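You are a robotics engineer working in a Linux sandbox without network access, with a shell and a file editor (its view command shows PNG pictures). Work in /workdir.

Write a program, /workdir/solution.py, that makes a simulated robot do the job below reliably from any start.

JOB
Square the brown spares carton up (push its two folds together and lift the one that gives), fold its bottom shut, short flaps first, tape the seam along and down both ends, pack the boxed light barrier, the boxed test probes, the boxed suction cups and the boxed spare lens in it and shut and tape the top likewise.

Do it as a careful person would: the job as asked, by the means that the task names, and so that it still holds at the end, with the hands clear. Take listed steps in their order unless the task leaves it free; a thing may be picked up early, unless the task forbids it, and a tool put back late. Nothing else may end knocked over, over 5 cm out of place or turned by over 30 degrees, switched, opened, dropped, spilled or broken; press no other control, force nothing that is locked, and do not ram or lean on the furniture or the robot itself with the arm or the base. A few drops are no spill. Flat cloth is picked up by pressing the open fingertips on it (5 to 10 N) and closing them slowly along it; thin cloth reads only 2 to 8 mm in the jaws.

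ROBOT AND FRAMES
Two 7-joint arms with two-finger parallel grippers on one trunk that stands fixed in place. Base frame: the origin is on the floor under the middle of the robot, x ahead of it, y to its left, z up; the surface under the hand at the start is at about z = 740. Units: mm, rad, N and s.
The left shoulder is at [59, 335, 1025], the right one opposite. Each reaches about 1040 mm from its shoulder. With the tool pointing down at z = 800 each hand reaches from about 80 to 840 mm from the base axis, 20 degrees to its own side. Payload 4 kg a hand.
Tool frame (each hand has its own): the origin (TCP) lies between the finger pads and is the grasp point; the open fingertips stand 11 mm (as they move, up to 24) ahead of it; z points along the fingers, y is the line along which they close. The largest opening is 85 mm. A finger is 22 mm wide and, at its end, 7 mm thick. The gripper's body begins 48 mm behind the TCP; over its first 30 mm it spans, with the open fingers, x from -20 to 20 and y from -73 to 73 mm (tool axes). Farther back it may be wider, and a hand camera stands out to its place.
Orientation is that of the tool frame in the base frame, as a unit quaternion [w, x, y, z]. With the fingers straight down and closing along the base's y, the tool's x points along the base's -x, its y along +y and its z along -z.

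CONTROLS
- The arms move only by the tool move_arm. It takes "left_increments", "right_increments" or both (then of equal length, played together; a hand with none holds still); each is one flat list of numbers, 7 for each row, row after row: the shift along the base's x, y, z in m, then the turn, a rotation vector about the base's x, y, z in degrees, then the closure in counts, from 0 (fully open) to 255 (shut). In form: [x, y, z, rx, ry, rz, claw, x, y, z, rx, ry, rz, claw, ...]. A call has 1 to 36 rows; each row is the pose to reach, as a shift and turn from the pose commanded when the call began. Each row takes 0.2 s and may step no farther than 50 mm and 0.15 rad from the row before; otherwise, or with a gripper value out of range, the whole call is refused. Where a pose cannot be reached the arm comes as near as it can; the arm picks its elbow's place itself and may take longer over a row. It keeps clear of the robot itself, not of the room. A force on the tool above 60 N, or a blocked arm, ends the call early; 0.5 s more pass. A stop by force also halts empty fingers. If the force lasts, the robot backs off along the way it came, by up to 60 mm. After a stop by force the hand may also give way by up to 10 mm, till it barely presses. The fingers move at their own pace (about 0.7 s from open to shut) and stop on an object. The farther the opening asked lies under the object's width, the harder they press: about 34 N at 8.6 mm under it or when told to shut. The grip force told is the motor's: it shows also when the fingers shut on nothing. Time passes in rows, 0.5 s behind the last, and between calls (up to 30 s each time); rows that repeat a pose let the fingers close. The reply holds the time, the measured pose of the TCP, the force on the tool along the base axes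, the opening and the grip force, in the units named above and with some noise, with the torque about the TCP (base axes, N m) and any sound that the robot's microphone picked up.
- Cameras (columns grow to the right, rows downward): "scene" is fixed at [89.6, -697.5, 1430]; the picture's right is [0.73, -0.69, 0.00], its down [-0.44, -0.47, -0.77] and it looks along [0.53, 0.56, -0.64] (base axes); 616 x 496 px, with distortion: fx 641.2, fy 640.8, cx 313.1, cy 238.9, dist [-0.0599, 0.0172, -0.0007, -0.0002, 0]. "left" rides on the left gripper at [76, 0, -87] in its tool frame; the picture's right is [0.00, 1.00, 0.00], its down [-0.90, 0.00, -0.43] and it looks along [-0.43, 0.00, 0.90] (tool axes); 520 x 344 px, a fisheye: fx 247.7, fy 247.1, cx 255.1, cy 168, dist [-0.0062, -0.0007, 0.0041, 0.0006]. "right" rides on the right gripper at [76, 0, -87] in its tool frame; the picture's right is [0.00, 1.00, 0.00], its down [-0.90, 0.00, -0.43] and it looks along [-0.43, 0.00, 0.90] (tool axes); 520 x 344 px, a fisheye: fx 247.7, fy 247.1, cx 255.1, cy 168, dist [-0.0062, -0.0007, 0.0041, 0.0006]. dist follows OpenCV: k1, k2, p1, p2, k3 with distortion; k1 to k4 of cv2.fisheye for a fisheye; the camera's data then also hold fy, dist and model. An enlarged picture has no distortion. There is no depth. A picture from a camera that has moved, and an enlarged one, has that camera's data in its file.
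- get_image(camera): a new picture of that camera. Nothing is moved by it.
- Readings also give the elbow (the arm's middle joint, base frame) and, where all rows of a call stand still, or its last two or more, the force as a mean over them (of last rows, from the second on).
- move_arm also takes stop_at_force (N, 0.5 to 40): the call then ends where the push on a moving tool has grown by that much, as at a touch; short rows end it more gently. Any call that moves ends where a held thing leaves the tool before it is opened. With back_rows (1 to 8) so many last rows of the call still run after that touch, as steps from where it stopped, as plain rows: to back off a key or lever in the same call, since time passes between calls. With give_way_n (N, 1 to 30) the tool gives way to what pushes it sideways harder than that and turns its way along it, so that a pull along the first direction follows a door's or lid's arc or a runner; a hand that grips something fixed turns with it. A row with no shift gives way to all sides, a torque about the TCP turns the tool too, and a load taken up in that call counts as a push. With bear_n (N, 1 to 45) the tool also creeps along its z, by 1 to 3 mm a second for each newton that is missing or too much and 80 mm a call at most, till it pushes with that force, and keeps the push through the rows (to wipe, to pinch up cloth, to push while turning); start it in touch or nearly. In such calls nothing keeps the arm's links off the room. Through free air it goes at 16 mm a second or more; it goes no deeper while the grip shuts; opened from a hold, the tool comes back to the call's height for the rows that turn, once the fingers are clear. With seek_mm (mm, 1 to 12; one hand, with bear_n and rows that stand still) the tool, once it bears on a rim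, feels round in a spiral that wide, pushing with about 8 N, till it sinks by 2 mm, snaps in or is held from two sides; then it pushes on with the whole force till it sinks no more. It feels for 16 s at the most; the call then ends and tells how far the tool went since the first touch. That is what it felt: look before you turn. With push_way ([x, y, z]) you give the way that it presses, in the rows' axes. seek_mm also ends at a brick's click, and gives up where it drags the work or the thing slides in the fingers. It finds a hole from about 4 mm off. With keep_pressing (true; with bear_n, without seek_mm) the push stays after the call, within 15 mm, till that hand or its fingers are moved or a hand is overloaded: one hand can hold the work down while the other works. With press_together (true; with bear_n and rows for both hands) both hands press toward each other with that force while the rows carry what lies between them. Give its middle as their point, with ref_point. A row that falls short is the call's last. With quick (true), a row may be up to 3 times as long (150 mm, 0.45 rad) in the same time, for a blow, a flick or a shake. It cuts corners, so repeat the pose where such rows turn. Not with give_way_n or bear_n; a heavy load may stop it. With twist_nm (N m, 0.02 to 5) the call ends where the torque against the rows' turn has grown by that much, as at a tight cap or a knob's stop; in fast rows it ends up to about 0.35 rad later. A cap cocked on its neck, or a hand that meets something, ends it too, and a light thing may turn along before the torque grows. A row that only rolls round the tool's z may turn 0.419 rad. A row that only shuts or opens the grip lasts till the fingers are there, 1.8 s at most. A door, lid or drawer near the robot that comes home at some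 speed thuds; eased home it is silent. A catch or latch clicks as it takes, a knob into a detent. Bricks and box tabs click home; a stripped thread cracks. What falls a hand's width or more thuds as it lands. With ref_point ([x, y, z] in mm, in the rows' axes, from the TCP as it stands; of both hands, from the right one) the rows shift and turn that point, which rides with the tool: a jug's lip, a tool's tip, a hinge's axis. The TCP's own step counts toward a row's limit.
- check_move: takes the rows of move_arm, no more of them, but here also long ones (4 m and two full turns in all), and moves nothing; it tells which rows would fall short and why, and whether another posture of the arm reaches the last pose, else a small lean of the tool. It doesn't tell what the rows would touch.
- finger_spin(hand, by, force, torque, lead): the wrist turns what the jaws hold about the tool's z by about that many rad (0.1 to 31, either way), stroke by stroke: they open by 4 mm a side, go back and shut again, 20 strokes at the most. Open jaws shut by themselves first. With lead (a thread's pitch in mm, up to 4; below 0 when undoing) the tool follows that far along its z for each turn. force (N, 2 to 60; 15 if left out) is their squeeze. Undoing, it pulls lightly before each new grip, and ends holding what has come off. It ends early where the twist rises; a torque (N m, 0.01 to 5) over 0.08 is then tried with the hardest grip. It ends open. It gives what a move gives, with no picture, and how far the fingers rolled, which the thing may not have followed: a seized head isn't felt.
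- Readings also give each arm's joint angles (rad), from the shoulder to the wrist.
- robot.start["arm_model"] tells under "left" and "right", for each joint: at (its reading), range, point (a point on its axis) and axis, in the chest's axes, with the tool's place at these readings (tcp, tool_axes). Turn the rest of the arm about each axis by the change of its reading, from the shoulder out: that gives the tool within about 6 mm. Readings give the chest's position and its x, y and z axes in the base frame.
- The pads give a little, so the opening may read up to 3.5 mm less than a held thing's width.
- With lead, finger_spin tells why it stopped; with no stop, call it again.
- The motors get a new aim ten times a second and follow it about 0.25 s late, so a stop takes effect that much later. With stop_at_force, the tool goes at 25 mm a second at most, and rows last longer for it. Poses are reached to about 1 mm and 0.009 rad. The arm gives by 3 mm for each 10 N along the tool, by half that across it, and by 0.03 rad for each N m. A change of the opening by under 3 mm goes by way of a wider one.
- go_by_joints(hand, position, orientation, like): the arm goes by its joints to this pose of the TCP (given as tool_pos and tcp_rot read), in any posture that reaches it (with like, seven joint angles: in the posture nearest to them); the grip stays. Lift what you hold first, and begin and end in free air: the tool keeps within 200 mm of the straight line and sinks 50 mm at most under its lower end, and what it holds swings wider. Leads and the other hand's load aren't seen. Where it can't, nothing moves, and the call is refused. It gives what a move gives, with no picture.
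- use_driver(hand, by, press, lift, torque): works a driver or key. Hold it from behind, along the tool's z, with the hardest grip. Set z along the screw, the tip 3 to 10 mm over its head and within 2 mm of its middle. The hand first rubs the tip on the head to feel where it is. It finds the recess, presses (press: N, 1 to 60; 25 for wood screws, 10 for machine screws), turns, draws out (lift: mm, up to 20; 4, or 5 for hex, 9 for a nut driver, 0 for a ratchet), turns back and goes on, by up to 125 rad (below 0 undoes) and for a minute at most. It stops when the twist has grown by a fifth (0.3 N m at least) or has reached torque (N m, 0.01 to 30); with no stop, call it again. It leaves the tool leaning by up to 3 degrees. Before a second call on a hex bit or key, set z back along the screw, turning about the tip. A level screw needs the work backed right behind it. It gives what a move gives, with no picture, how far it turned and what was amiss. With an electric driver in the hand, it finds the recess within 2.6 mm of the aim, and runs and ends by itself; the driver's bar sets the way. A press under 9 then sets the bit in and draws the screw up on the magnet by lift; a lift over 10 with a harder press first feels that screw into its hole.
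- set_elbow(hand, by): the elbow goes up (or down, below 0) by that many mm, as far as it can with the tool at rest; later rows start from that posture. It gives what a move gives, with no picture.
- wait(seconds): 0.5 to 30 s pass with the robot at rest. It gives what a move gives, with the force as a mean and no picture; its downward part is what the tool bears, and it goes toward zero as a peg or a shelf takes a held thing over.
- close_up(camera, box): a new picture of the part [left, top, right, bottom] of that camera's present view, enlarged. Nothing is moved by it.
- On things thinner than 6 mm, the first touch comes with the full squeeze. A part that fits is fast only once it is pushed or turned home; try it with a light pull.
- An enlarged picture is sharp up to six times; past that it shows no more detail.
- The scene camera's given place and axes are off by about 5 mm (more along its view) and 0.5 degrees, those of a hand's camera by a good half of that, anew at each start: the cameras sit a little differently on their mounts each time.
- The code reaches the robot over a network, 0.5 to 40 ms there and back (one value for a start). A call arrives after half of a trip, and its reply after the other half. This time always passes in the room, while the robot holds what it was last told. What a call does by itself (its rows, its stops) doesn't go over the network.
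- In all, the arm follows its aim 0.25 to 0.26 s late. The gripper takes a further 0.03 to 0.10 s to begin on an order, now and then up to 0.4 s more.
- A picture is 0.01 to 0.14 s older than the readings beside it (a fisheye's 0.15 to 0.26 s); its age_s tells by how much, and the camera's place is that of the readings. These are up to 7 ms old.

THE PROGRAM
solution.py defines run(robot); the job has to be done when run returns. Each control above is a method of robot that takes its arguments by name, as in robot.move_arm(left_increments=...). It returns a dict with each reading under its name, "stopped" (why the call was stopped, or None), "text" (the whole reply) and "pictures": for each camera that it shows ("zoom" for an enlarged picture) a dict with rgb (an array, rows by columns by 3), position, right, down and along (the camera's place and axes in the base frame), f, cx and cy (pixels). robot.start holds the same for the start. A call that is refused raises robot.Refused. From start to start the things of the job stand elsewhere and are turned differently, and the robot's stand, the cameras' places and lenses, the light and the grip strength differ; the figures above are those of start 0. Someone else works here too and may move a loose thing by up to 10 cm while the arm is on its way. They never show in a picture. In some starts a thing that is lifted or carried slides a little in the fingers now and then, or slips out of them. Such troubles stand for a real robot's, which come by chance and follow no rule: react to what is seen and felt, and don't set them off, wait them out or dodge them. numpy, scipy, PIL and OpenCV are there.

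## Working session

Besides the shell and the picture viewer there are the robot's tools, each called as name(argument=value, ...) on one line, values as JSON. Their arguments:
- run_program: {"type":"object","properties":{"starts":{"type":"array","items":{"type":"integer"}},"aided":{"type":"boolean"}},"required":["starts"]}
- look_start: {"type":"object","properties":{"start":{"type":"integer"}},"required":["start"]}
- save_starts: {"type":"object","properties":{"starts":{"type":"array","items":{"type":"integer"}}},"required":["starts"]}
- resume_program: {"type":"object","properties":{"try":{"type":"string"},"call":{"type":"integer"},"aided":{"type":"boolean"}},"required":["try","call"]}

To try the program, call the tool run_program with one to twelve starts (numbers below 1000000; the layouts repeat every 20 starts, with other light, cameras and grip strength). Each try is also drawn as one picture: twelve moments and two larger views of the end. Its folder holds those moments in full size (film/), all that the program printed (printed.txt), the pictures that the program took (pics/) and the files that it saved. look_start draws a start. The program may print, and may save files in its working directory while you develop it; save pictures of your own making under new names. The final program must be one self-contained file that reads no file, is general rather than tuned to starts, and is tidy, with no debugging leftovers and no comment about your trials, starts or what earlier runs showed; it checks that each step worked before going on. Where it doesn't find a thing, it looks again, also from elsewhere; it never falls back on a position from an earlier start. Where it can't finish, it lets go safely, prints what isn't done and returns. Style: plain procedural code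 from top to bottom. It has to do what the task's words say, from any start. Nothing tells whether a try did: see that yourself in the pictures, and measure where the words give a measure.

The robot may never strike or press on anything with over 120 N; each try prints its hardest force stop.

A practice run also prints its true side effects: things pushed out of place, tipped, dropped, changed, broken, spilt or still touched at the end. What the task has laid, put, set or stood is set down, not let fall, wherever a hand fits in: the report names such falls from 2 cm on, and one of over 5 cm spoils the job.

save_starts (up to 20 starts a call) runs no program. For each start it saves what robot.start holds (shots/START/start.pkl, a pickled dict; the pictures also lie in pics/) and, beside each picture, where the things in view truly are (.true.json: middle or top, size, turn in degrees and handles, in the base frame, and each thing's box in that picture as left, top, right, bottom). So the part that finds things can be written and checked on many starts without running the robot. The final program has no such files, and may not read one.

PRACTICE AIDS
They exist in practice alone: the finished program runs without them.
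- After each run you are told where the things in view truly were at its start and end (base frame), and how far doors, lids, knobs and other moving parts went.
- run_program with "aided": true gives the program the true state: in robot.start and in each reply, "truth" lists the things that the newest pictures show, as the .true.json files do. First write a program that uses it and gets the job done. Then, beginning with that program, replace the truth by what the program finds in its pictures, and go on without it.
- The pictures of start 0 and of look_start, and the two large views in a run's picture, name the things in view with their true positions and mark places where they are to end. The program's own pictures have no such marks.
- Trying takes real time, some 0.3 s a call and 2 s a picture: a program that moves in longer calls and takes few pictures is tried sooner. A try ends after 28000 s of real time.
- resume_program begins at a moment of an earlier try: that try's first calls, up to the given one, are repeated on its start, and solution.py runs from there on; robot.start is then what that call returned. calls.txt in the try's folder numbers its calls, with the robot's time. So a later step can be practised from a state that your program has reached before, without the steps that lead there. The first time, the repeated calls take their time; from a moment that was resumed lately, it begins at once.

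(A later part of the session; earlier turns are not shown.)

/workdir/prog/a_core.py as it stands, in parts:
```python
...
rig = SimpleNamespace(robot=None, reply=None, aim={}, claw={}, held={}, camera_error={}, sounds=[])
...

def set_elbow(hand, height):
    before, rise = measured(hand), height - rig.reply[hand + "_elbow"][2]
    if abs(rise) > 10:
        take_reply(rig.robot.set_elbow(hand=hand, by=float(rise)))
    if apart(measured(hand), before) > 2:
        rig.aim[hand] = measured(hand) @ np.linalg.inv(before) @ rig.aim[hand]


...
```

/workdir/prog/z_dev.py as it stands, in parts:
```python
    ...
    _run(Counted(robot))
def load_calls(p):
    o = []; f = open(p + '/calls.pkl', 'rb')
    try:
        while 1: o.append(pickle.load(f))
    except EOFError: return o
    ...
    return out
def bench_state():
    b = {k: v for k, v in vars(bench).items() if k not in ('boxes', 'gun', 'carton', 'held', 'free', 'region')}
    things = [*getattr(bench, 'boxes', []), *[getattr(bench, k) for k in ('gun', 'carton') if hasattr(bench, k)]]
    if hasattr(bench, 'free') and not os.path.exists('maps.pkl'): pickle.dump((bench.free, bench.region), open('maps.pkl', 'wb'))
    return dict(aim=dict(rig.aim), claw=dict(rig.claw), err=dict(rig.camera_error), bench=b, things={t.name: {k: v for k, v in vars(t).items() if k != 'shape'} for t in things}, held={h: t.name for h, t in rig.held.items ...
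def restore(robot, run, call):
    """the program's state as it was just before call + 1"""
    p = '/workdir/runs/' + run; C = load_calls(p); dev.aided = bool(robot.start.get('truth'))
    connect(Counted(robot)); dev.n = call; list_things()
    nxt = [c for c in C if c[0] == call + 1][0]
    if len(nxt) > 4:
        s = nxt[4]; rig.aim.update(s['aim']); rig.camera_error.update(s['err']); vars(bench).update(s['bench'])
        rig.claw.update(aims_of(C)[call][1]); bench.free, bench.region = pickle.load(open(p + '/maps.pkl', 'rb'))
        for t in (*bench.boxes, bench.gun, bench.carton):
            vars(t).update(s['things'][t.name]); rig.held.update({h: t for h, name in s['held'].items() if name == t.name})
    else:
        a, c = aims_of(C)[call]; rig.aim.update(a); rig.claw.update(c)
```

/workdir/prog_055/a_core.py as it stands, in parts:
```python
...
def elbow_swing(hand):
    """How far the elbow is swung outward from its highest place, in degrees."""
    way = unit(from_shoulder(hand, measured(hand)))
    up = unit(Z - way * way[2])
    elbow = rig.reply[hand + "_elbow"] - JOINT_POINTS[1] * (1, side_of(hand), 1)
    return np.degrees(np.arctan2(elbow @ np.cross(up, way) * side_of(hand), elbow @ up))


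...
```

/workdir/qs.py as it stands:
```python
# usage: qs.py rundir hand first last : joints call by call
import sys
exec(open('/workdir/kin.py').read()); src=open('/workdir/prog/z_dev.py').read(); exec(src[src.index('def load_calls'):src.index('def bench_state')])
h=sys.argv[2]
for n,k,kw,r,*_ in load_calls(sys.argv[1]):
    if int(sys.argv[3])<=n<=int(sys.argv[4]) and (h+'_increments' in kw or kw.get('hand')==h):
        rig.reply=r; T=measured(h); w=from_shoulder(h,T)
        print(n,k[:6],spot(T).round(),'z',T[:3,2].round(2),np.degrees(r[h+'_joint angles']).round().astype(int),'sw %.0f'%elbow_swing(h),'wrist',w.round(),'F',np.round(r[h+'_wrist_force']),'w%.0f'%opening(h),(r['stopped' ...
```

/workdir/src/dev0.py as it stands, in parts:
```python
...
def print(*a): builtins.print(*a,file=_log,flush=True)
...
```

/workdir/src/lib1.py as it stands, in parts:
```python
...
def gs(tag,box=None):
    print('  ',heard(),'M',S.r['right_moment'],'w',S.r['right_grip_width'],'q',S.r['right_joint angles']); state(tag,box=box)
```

```bash
cd /workdir; for s in 100 102 104 110; do echo "== $s"; grep -E "^   q (twisted|middle|over|  *\[)" runs/061_start$s/log.txt | sed -E 's/ +/ /g; s/\[ /[/g; s/\[[^]]*\] \[/[/' | tr '\n' ' ' | sed 's/ q / /g; s/ twisted/\ntwisted/g' | cut -c1-230; echo; done; grep -B6 -A3 "TROUBLE" runs/061_start100/log.txt | cut -c1-150;  grep -B4 -A12 "SLIPPED" runs/061_start106/log.txt | cut -c1-150
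```

```text
== 100
 [-31 11 20 115 -59 47 -81] 
twisted [112 -36 156 81 -47 79 61]  middle [152 22 143 121 -18 32 21]  [135 18 82 111 39 50 -48]  [92 4 22 94 47 72 -55]  over [113 -33 155 76 -43 83 55]  [-50 34 0 129 -101 39 -25]  [-32 11 19 115 -58 47 -81] 
twisted [103 -32 156 104 -53 66 75]  [-50 33 -1 128 -99 37 -28]  [-32 11 19 115 -58 47 -81] 
twisted [102 -31 155 105 -54 66 76]  middle [136 21 113 128 7 19 -23]  [79 22 13 105 56 64 -78]  [77 16 10 93 49 69 -69]  over [98 -28 147 102 -48 66 68]  [-50 33 -2 127 -99 36 -28] 

== 102
 [-36 7 21 121 -58 50 -76] 
twisted [110 -34 156 83 -48 78 61]  middle [155 21 144 124 -14 25 16]  [116 10 53 114 57 57 -66]  [93 3 24 97 51 69 -59]  over [109 -31 155 82 -47 79 59]  [-56 29 -1 133 -95 36 -27]  [-35 7 22 121 -58 49 -77] 
twisted [102 -32 156 104 -53 67 76]  middle [139 21 118 131 8 16 -22]  [95 22 33 110 53 56 -76]  [92 15 27 96 47 65 -68]  [-55 30 -1 134 -98 37 -24] 

== 104
 [-64 9 4 117 -52 56 -71] 
twisted [113 -37 156 78 -47 79 59]  middle [145 22 140 121 -27 32 31]  [126 11 68 112 50 54 -57]  [94 3 26 95 47 69 -54]  over [118 -34 161 73 -47 85 56]  [-71 33 -1 130 -82 43 -25]  [-65 10 2 117 -52 55 -71] 
twisted [103 -32 154 103 -53 66 74]  middle [134 22 112 128 1 19 -15]  [98 24 39 107 48 55 -70]  [91 16 28 94 44 65 -65]  over [102 -29 152 100 -48 68 68]  [-70 33 -2 131 -84 43 -24] 

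== 110
 [-51 4 12 124 -54 53 -72] 
twisted [109 -33 155 86 -48 77 62]  middle [102 56 142 124 -70 72 67]  [110 80 148 106 -61 84 44]  [110 80 148 106 -61 84 44]  [110 80 148 106 -61 84 44]  [110 80 148 106 -61 84 44]  [110 80 148 106 -61 84 44] 

start     t881 #396  F [-1.4 -0.9 21.1] [ 0.6 -3.3 -3.5] w 73 22 {'rip': 1, 'snap': 1}
corner    t893 #398  F [-1.1 -0.1 21.6] [ 0.4 -1.4  2.5] w 77 22 {'rip': 2}
   press right 2.2 [ 0.4 -1.4  2.5]
   press right -0.8 [-0.4 -0.8  5.5]
   stop: stopped in row 1 (left hand): the held thing left the tool; the commanded pose is now the measured one F [-0.1  0.1  0.7] [-0.2  0.7 -0.5]
   stop: stopped in row 5 (right hand): the arm was blocked (arm near the robot's body); the commanded pose is now the measured one F [-1.1  0.8  4.9]
   TROUBLE stopped in row 5 (right hand): the arm was blocked (arm near the robot's body); the commanded pose is now the measured one
trouble   t898 #402  F [-1.1  0.8  4.9] [ 0.3 -0.2 -2.6] w 71 22 {'rip': 1}
   q OFF LIKE right [55. -3. 55.  2.  1. -0.  0.] [  29   44    1  116 -112   48  -22] [ 95  -2  55  99  41  52 -44]
   q ROLLED [  29   44    1  116 -112   48  -22] [ 95  -2  55  99  41  52 -44]
   handy 0 0 5
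shifted   t357 #152  F [-0.9  0.9 13.8] [ 0.3 -0.1  0.3] w 56 53 
   fit t367 tape gun [ 392. -520.] 14.7  q1.00 err [1.  0.3] -0.3
   stop: stopped in row 9 (right hand): the held thing left the tool; the commanded pose is now the measured one F [-0.5  0.5  6.7] [-0.7  0.1  0.3]
SLIPPED   t382 #164  F [-0.5  0.5  6.7] [-0.7  0.1  0.3] w 55 0 {'thud': 1}
    tape gun [ 344.3 -549.7 1023.3]
   fit t388 tape gun [ 403. -563.] 24.7  q1.00 err [0.9 0.4] 0.7
   fit t394 tape gun [ 403. -563.] 24.2  q1.00 err [0.7 0.1] 0.2
shifted   t412 #182  F [-0.6 -0.1  7.2] [-0.5  0.3  0.2] w 55 53 
   fit t422 tape gun [ 393. -519.] 14.7  q1.00 err [1.3 0. ] -0.3
gun up    t436 #193  F [-1.   0.4  7.8] [ 1.1 -0.4 -4.8] w 55 22 
   q  [  39   32    8  118 -114   42  -36] [-61   5  13 123 -50  62 -63]
   q OFF LIKE right [-73.   0. -69.   1.   0.   3.   3.] [  39   32    8  118 -114   42  -36] [ 15   1  91 120 -47  69 -67]
   q ROLLED [  39   32    8  118 -114   42  -36] [ 15   1  91 120 -47  69 -67]
   q twisted [  39   32    8  118 -114   42  -36] [109 -33 155  86 -49  77  62]
   gun tipped 0.0 match 0.82
   gun truly [-1.6 -0.4 27.7] by tilt 1.2 by yaw 0.7
```

```bash
cd /workdir; cat > e1.py <<'EOF'
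exec(open('/workdir/kin.py').read()); src=open('/workdir/prog/z_dev.py').read(); exec(src[src.index('def load_calls'):src.index('def bench_state')])
for d in ['061_start100','061_start102','061_start110','061_start103']:
    last=None
    for n,k,kw,r,*_ in load_calls('/workdir/runs/'+d):
        if k=='set_elbow':
            rig.reply=last; s0=elbow_swing('right'); rig.reply=r
            print(d[-3:],n,'by %.0f'%kw['by'],'dt %.1f'%(r['clock']-last['clock']),np.degrees(last['right_joint angles'][:3]).round(),np.degrees(r['right_joint angles'][:3]).round(),'sw %.0f>%.0f'%(s0,elbow_swing('right')),'z %.0f>%.0f'%(last['right_elbow'][2],r['right_elbow'][2]),[l[:90] for l in r['text'].splitlines() if 'elbow' in l and not l.startswith(('left_','right_'))])
        if 'right_elbow' in r: last=r
EOF
python3 e1.py | sed -E 's/ +/ /g; s/\. / /g'; python3 qs.py runs/061_start110 right 150 175 | cut -c1-105; python3 qs.py runs/061_start100 right 394 401 | cut -c1-105
```

```text
100 183 by 61 dt 2.0 [123 37 136.] [152 22 143.] sw -60>-31 z 1357>1414 []
100 188 by 163 dt 3.6 [134 42 106.] [135 18 82.] sw -59>-25 z 1337>1423 []
100 204 by 362 dt 4.1 [ 97 -75 65.] [113 -33 155.] sw 104>13 z 1138>1377 []
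100 456 by 65 dt 2.8 [123 38 117.] [136 21 113.] sw -56>-32 z 1353>1414 []
100 461 by 131 dt 2.6 [114 35 68.] [79 22 13.] sw -36>-4 z 1369>1414 []
100 478 by 360 dt 4.1 [ 80 -75 72.] [ 98 -28 147.] sw 93>14 z 1140>1399 []
102 150 by 61 dt 2.3 [124 37 136.] [155 21 144.] sw -58>-29 z 1357>1418 []
102 155 by 169 dt 3.4 [133 42 105.] [116 10 53.] sw -59>-10 z 1331>1438 []
102 170 by 385 dt 4.4 [ 94 -78 60.] [109 -31 155.] sw 109>13 z 1115>1386 []
102 361 by 67 dt 3.1 [123 39 120.] [139 21 118.] sw -57>-31 z 1351>1416 []
102 366 by 131 dt 2.2 [118 35 72.] [95 22 33.] sw -37>-13 z 1369>1415 []
110 167 by 162 dt 0.8 [102 56 142.] [102 56 142.] sw -94>-93 z 1256>1256 []
103 171 by 41 dt 2.0 [-54 -32 -53.] [-37 -22 -50.] sw -50>-31 z 1377>1415 []
103 177 by 152 dt 3.1 [-54 -40 -84.] [ -81 -13 -141.] sw -54>-13 z 1348>1433 []
103 194 by 370 dt 4.3 [ -84 76 -116.] [-67 31 -24.] sw 105>14 z 1130>1386 []
103 394 by 57 dt 2.8 [-62 -36 -67.] [-52 -21 -73.] sw -53>-31 z 1361>1416 []
103 399 by 132 dt 2.4 [ -68 -34 -113.] [ -97 -21 -159.] sw -37>-10 z 1368>1417 []
103 417 by 398 dt 4.4 [ -93 80 -112.] [-76 31 -31.] sw 101>18 z 1102>1388 []
152 move_a [ 526. -462.  983.] z [ 0.6  0.6 -0.5] [103 -37 144 109 -51  54  78] sw 20 wrist [ 277. -316. 
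153 move_a [ 526. -460.  984.] z [ 0.6  0.6 -0.5] [103 -36 143 110 -51  53  78] sw 21 wrist [ 276. -311. 
154 move_a [ 525. -457. 1021.] z [ 0.6  0.6 -0.5] [102 -32 143 108 -50  58  73] sw 19 wrist [ 277. -311. 
155 move_a [ 531. -480. 1045.] z [ 0.6  0.6 -0.5] [102 -33 143 102 -47  63  68] sw 19 wrist [ 284. -336. 
156 move_a [ 546. -537. 1090.] z [ 0.6  0.6 -0.5] [102 -35 144  86 -43  73  58] sw 20 wrist [ 300. -394. 
159 move_a [ 526. -459.  983.] z [ 0.6  0.6 -0.5] [101 -38 141 110 -50  53  77] sw 22 wrist [ 277. -314. 
160 move_a [ 525. -458.  983.] z [ 0.6  0.6 -0.5] [101 -38 140 111 -50  52  78] sw 23 wrist [ 274. -310. 
161 move_a [ 525. -457.  984.] z [ 0.6  0.6 -0.5] [101 -37 140 111 -51  51  78] sw 22 wrist [ 273. -308. 
162 move_a [ 525. -456.  983.] z [ 0.6  0.6 -0.5] [101 -37 140 111 -51  51  78] sw 23 wrist [ 273. -307. 
163 move_a [ 524. -454. 1020.] z [ 0.6  0.6 -0.5] [100 -33 140 109 -50  56  73] sw 21 wrist [ 273. -306. 
164 move_a [ 484. -297. 1124.] z [ 0.8  0.1 -0.7] [101  31 139 125 -67  57  83] sw -47 wrist [193.   5. 3
165 move_a [ 474. -261. 1124.] z [ 0.8  0.1 -0.7] [105  39 140 126 -67  56  79] sw -62 wrist [178.  59. 2
166 move_a [ 452. -178. 1124.] z [ 0.8  0.1 -0.7] [102  56 142 124 -70  72  67] sw -94 wrist [159. 134. 3
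167 set_el [ 452. -178. 1124.] z [ 0.8  0.1 -0.7] [102  56 142 124 -70  72  67] sw -93 wrist [160. 134. 3
170 move_a [ 418.  -48. 1110.] z [ 0.8 -0.1 -0.6] [110  81 140 111 -63  75  45] sw -122 wrist [108. 332. 
174 move_a [ 387.  -42. 1146.] z [ 0.8 -0.1 -0.6] [110  80 148 107 -61  84  44] sw -131 wrist [ 77. 334. 
394 move_a [ 496. -454.  916.] z [ 0.7  0.6 -0.5] [ 99 -43 142 121 -57  42  91] sw 24 wrist [ 236. -290. 
395 move_a [ 496. -453.  915.] z [ 0.7  0.6 -0.5] [ 99 -42 142 121 -58  41  92] sw 24 wrist [ 235. -288. 
396 move_a [ 496. -452.  953.] z [ 0.7  0.6 -0.5] [ 98 -37 141 120 -56  46  85] sw 22 wrist [ 236. -287. 
397 move_a [ 472. -291. 1056.] z [ 0.7  0.  -0.7] [103  32 131 134 -71  42  80] sw -49 wrist [189.  42. 2
398 move_a [ 466. -254. 1057.] z [ 0.7 -0.  -0.7] [112  36 128 133 -66  35  68] sw -54 wrist [179.  95. 2
399 move_a [ 466. -253. 1057.] z [ 0.7 -0.1 -0.7] [112  36 128 133 -66  35  67] sw -54 wrist [180.  97. 2
400 move_a [ 466. -253. 1057.] z [ 0.7 -0.  -0.7] [112  36 128 133 -65  35  67] sw -54 wrist [181.  96. 2
401 move_a [ 462. -225. 1057.] z [ 0.7 -0.  -0.7] [118  36 125 132 -59  31  56] sw -53 wrist [176. 124. 2
```

```bash
cd /workdir; wc -l prog/*.py solution.py; cat prog/a_core.py
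```

```text
   398 prog/a_core.py
   271 prog/b_vision.py
   911 prog/c_steps.py
    11 prog/x1.py
    15 prog/x2.py
   115 prog/z_dev.py
  1695 solution.py
  3416 total
"""Squares the brown spares carton up, tapes its bottom, packs four boxes and tapes its top.

Poses are 4 x 4 matrices in mm. A carton's frame has its origin in the middle of the walls,
y along the seam (to the robot's left), x away from the robot and z up.
"""

from contextlib import suppress
from types import SimpleNamespace

import cv2
import numpy as np
from scipy.optimize import minimize
from scipy.spatial.transform import Rotation

X, Y, Z = np.eye(3)
BASE = np.eye(4)
HANDS = ("left", "right")
TABLE = 740.0

rig = SimpleNamespace(robot=None, reply=None, aim={}, claw={}, held={}, camera_error={}, sounds=[])


class Failure(Exception):
    """A step did not work."""


class OutOfReach(Failure):
    """An arm can't take a pose."""


class Slipped(Failure):
    """A held thing has left the fingers."""


# ---------------------------------------------------------------- geometry

def unit(vector):
    vector = np.asarray(vector, float)
    return vector / np.linalg.norm(vector)


def sin(degrees):
    return np.sin(np.radians(degrees))


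def cos(degrees):
    return np.cos(np.radians(degrees))


def at(x=0.0, y=0.0, z=0.0):
    pose = np.eye(4)
    pose[:3, 3] = x, y, z
    return pose


def rotated(rotation):
    pose = np.eye(4)
    pose[:3, :3] = rotation
    return pose


def turn(axis, degrees):
    return rotated(cv2.Rodrigues(unit(axis) * np.radians(degrees))[0])


def aimed(fingers, camera):
    """The tool's orientation with the fingers along one direction, the camera toward another."""
    z = unit(fingers)
    x = unit(camera - z * np.dot(camera, z))
    return rotated(np.c_[x, np.cross(z, x), z])


def spot(pose):
    return pose[:3, 3].copy()


def heading(pose):
    return np.degrees(np.arctan2(pose[1, 0], pose[0, 0]))


def apart(first, second):
    return np.linalg.norm(spot(first) - spot(second))


def wrapped(degrees, period=360):
    return (degrees + period / 2) % period - period / 2


def placed(pose, points):
    return np.asarray(points, float) @ pose[:3, :3].T + pose[:3, 3]


def rotation_between(first, second):
    return Rotation.from_matrix(second[:3, :3] @ first[:3, :3].T).as_rotvec()


def blend(first, second, share):
    rotation = Rotation.from_rotvec(share * rotation_between(first, second)).as_matrix()
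    return at(*(spot(first) + share * (spot(second) - spot(first)))) @ rotated(rotation @ first[:3, :3])


def sweep(first, last, step):
    return np.linspace(first, last, int(np.ceil(abs(last - first) / step)) + 1)


# ---------------------------------------------------------------- the arms

def measured(hand):
    w, x, y, z = rig.reply[hand + "_tcp_rot"]
    return at(*rig.reply[hand + "_tool_pos"]) @ rotated(Rotation.from_quat([x, y, z, w]).as_matrix())


def force(hand):
    return np.array(rig.reply[hand + "_wrist_force"])


def opening(hand):
    return rig.reply[hand + "_grip_width"]


def set_opening(hand, width):
    """The fingers go to this width (mm) during the hand's next move."""
    rig.claw[hand] = int(np.clip(round(3 * (85 - width)), 0, 255))


def take_reply(reply):
    rig.reply = reply
    for line in reply["text"].splitlines():
        if line.startswith("heard:"):
            rig.sounds += [sound.strip() for sound in line[6:].split(",")]


def connect(robot):
    rig.robot, rig.reply, rig.held, rig.sounds = robot, robot.start, {}, []
    for hand in HANDS:
        rig.aim[hand], rig.camera_error[hand] = measured(hand), np.zeros(3)
        set_opening(hand, opening(hand))


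def hold(hand, thing):
    """From now on every move checks that the thing is still in the fingers."""
    rig.held[hand], thing.width = thing, opening(hand)


def check_hold():
    for hand, thing in list(rig.held.items()):
        if opening(hand) < thing.width - 5:
            del rig.held[hand]
            thing.fallen = True
            state('SLIPPED', 'scene'); log('   ', thing.name, spot(measured(hand)))  #dev
            raise Slipped(f"the {thing.name} has slipped out of the fingers")


def rows_between(first, second, step, swing):
    """Rows (a pose for each hand) that lead from one set of poses to another."""
    count = 1
    for hand in second:
        angle = np.linalg.norm(rotation_between(first[hand], second[hand]))
        count = max(count, int(np.ceil(max(apart(first[hand], second[hand]) / step, angle / swing) - 1e-6)))
    return [{hand: blend(first[hand], second[hand], k / count) for hand in second}
            for k in range(1, count + 1)]


def send_rows(rows, options):
    """Plays up to 36 rows and returns how many of them were reached."""
    increments = {}
    for hand in rows[0]:
        start = rig.aim[hand]
        increments[hand + "_increments"] = [
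            float(value) for row in rows
            for value in (*(spot(row[hand]) - spot(start)) / 1000,
                          *np.degrees(rotation_between(start, row[hand])), rig.claw[hand])]
    take_reply(rig.robot.move_arm(**increments, **options))
    stop = rig.reply["stopped"] or "".join(
        line for line in rig.reply["text"].splitlines() if "out of reach" in line)
    played = int(stop.split("row ")[1].split()[0].strip(":,")) if "row " in stop else len(rows)
    rig.aim.update(rows[played - 1])
    for hand in HANDS:
        if rig.reply["stopped"] or f"{hand} hand out of reach" in stop:
            rig.aim[hand] = measured(hand)
    if stop: log('   stop:', stop[:170], 'F', force('left'), force('right'))  #dev
    check_hold()
    return played - bool(stop), stop


def move(left=None, right=None, frame=BASE, step=45.0, swing=0.14, touch=None):
    """Moves the hands together through poses given in a frame.

    step is the length of a row in mm, one for all poses or one for each. With touch (N) the
    move ends where the hand meets that force; whether it did is returned.
    """
    paths = {hand: np.reshape(poses, (-1, 4, 4))
             for hand, poses in zip(HANDS, (left, right)) if poses is not None}
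    count = max(len(path) for path in paths.values())
    rows, last = [], rig.aim
    for index, length in enumerate(np.broadcast_to(step, count)):
        goal = {hand: frame @ path[min(index, len(path) - 1)] for hand, path in paths.items()}
        rows += rows_between(last, goal, length, swing)
        last = goal
    setbacks, before = 0, dict(rig.aim)
    while rows:
        reached, stop = send_rows(rows[:36], {"stop_at_force": touch} if touch else {})
        rows = rows[reached:]
        if "as much as was asked" in stop:
            return True
        if stop:
            setbacks += 1
            if setbacks > 2 or not ("left the tool" in stop or "out of reach" in stop):
                raise (OutOfReach if "out of reach" in stop else Failure)(stop)
            if rig.reply["stopped"]:
                rows = [before | row for row in rows]
            rows = rows_between(rig.aim, rows[0], 45.0, 0.14) + rows[1:]
    return False


def move_one(hand, poses, **options):
    return move(**{hand: poses}, **options)


def loosen(*hands):
    """Opens fingers a little during their next move, so that what they press on does not count as held."""
    for hand in hands:
        rig.claw[hand] = max(rig.claw[hand] - 12, 0)


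def grip(hand, width):
    set_opening(hand, width)
    move_one(hand, rig.aim[hand])


def release(hand, width):
    rig.held.pop(hand, None)
    grip(hand, width)


def press(hand, way, wanted, softness, unloaded):
    """Shifts a hand along a way until it pushes with the wanted force, and returns the shift.

    softness is in mm for each N; unloaded is the force reading in free air.
    """
    start = rig.aim[hand]
    for _ in range(7):
        missing = wanted + (force(hand) - unloaded) @ way
        log('   press', hand, round(missing, 1), force(hand))  #dev
        if abs(missing) < 0.25 * wanted:
            return at(*(spot(rig.aim[hand]) - spot(start)))
        move_one(hand, [at(*way * np.clip(missing * softness, -4, 4)) @ rig.aim[hand]] * 3)
    raise Failure(f"the {hand} hand finds nothing to press on")


def set_elbow(hand, height):
    before, rise = measured(hand), height - rig.reply[hand + "_elbow"][2]
    if abs(rise) > 10:
        take_reply(rig.robot.set_elbow(hand=hand, by=float(rise)))
    if apart(measured(hand), before) > 2:
        rig.aim[hand] = measured(hand) @ np.linalg.inv(before) @ rig.aim[hand]


SHOULDER = np.array([60, 335.4, 1024.9])
UPPER_ARM, FOREARM, HAND = 421.0, 314.0, 309.0
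JOINT_LIMITS = np.radians([170, 120, 170, 142, 170, 114, 170])


def side_of(hand):
    return 1 if hand == "left" else -1


def from_shoulder(hand, pose):
    """Where the wrist is, seen from the shoulder."""
    return placed(pose, (0, 0, -HAND)) - SHOULDER * (1, side_of(hand), 1)


def posture(hand, pose, swing=0):
    """The plain joint angles for a pose, with the elbow swung outward from its highest place by an angle."""
    side, wrist = side_of(hand), from_shoulder(hand, pose)
    span, way = np.linalg.norm(wrist), unit(wrist)
    along = (span ** 2 + UPPER_ARM ** 2 - FOREARM ** 2) / (2 * span)
    across = placed(turn(way, -side * swing), unit(Z - way * way[2]))
    elbow = along * way + np.sqrt(max(UPPER_ARM ** 2 - along ** 2, 1)) * across
    frame, angles = Rotation.identity(), []
    for link in (elbow, wrist - elbow):
        x, y, z = frame.inv().apply(unit(link))
        ahead = -1 if not angles and link[:2] @ wrist[:2] < 0 else 1
        angles += [np.arctan2(ahead * y, ahead * x), ahead * np.arccos(z)]
        frame = frame * Rotation.from_euler("ZY", angles[-2:])
    angles += list((frame.inv() * Rotation.from_matrix((pose @ turn(Z, 180))[:3, :3])).as_euler("ZYZ"))
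    return np.array(angles) * (-side, 1, side, 1, side, 1, side)


def strain(hand, pose, swing=0):
    """How near a pose takes an arm to one of its limits: 1 at the limit."""
    return max(*np.abs(posture(hand, pose, swing)) / JOINT_LIMITS, np.linalg.norm(from_shoulder(hand, pose)) / 728)


def go_by_joints(hand, pose, angles):
    """Returns whether the arm found a way to the pose."""
    x, y, z, w = Rotation.from_matrix(pose[:3, :3]).as_quat()
    try:
        take_reply(rig.robot.go_by_joints(hand=hand, position=spot(pose).tolist(), orientation=[w, x, y, z],
                                          like=angles.tolist()))
    except rig.robot.Refused as why:
        log('   REFUSED', hand, np.degrees(angles).round(), why); joints()  #dev
        return False
    dev_travel(hand, angles)  #dev
    stop = rig.reply["stopped"]
    rig.aim.update({hand: measured(hand) for hand in HANDS} if stop else {hand: pose})
    if stop: log('   stop:', stop[:170])  #dev
    check_hold()
    if stop and "left the tool" not in stop:
        raise Failure(stop)
    return not stop


def twisted(angles, twist):
    """The angles with the upper arm rolled one way at the shoulder and back at its middle."""
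    return angles + twist * np.array([1, 0, 1, 0, 0, 0, 0])


def roll_upper_arm(hand, twist, reach):
    """Stands the upper arm upright, with the wrist a reach away from it, and rolls it without moving the hand."""
    wrist = from_shoulder(hand, rig.aim[hand])
    upright = np.r_[unit(wrist[:2]) * (reach + 8), UPPER_ARM - np.sqrt(FOREARM ** 2 - reach ** 2)]
    pose = at(*upright - wrist) @ rig.aim[hand]
    for angle in (rig.reply[hand + "_joint angles"][2], twist):
        go_by_joints(hand, pose, twisted(posture(hand, pose), angle))
    joints('ROLLED')  #dev


def travel(hand, pose, swing=0):
    """Takes a hand through free air by the arm's joints, so that the arm ends in a plain posture."""
    if abs(rig.reply[hand + "_joint angles"][2]) > 2.2:
        roll_upper_arm(hand, 0, 311)
    swings = sorted(swing + np.array([0, 15, -15, 30, -30]), key=lambda swing: max(strain(hand, pose, swing), 1))
    if not any(go_by_joints(hand, pose, posture(hand, pose, swing)) for swing in swings[:3]):
        move_one(hand, pose)


def travel_twisted(hand, pose, swing):
    """Like travel, but with the upper arm rolled half round, so that it can lean over to its other side later."""
    roll_upper_arm(hand, 2.8, 270)
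    if not go_by_joints(hand, pose, twisted(posture(hand, pose, swing) * (1, -1, 1, 1, 1, 1, 1), np.pi)):
        travel(hand, pose, swing)


def wrist_bend(hand, pose):
    """The least angle between the forearm and the fingers that a pose allows."""
    wrist = from_shoulder(hand, pose)
    span = np.linalg.norm(wrist)
    at_wrist = np.arccos(np.clip((span ** 2 + FOREARM ** 2 - UPPER_ARM ** 2) / (2 * span * FOREARM), -1, 1))
    return np.degrees(np.arccos(wrist @ pose[:3, 2] / span) - at_wrist)


def within_reach(hand, pose):
    """The pose, shifted on its level if the arm would have to stretch, fold or bend too far."""
    wrist = from_shoulder(hand, pose)
    nearest, farthest = np.sqrt(np.maximum(np.array([275, 722]) ** 2 - wrist[2] ** 2, 1))
    radius = np.hypot(*wrist[:2])
    for allowed in sweep(np.clip(radius, nearest, farthest), nearest, 8):
        shifted = at(*wrist[:2] * (allowed / radius - 1)) @ pose
        if wrist_bend(hand, shifted) < 107:
            break
    return shifted


def aloft(hand, pose):
    """The pose, lifted to where the hand clears everything on the table."""
    return within_reach(hand, at(z=max(1040 - spot(pose)[2], 0)) @ pose)


def fly(left=None, right=None):
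    """Takes the hands up, across and down to their goals."""
    goals = {hand: pose for hand, pose in zip(HANDS, (left, right)) if pose is not None}
    far = [hand for hand, goal in goals.items()
           if apart(rig.aim[hand], goal) > 30 or np.linalg.norm(rotation_between(rig.aim[hand], goal)) > 0.5]
    if any(spot(rig.aim[hand])[2] < 1030 for hand in far):
        move(**{hand: aloft(hand, rig.aim[hand]) for hand in far})
    for hand in far:
        travel(hand, aloft(hand, goals[hand]))
    if any(not np.allclose(rig.aim[hand], goal, atol=1e-3) or abs(85 - rig.claw[hand] / 3 - opening(hand)) > 12
           for hand, goal in goals.items()):
        move(**goals)


PARKING = {"left": at(430, 280, 1120) @ aimed(-Z, Y), "right": at(430, -520, 1120) @ aimed(-Z, X)}


def park(*hands):
    """Takes hands out of the way."""
    fly(**{hand: PARKING[hand] for hand in hands})


def back_off(*hands):
    """Draws hands back from whatever they touch."""
    for hand in hands:
        if hand not in rig.held:
            set_opening(hand, max(opening(hand) + 4, 30))
    with suppress(OutOfReach):
        move(**{hand: [rig.aim[hand], at(z=15) @ rig.aim[hand] @ at(z=-40)] for hand in hands}, step=10)
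```

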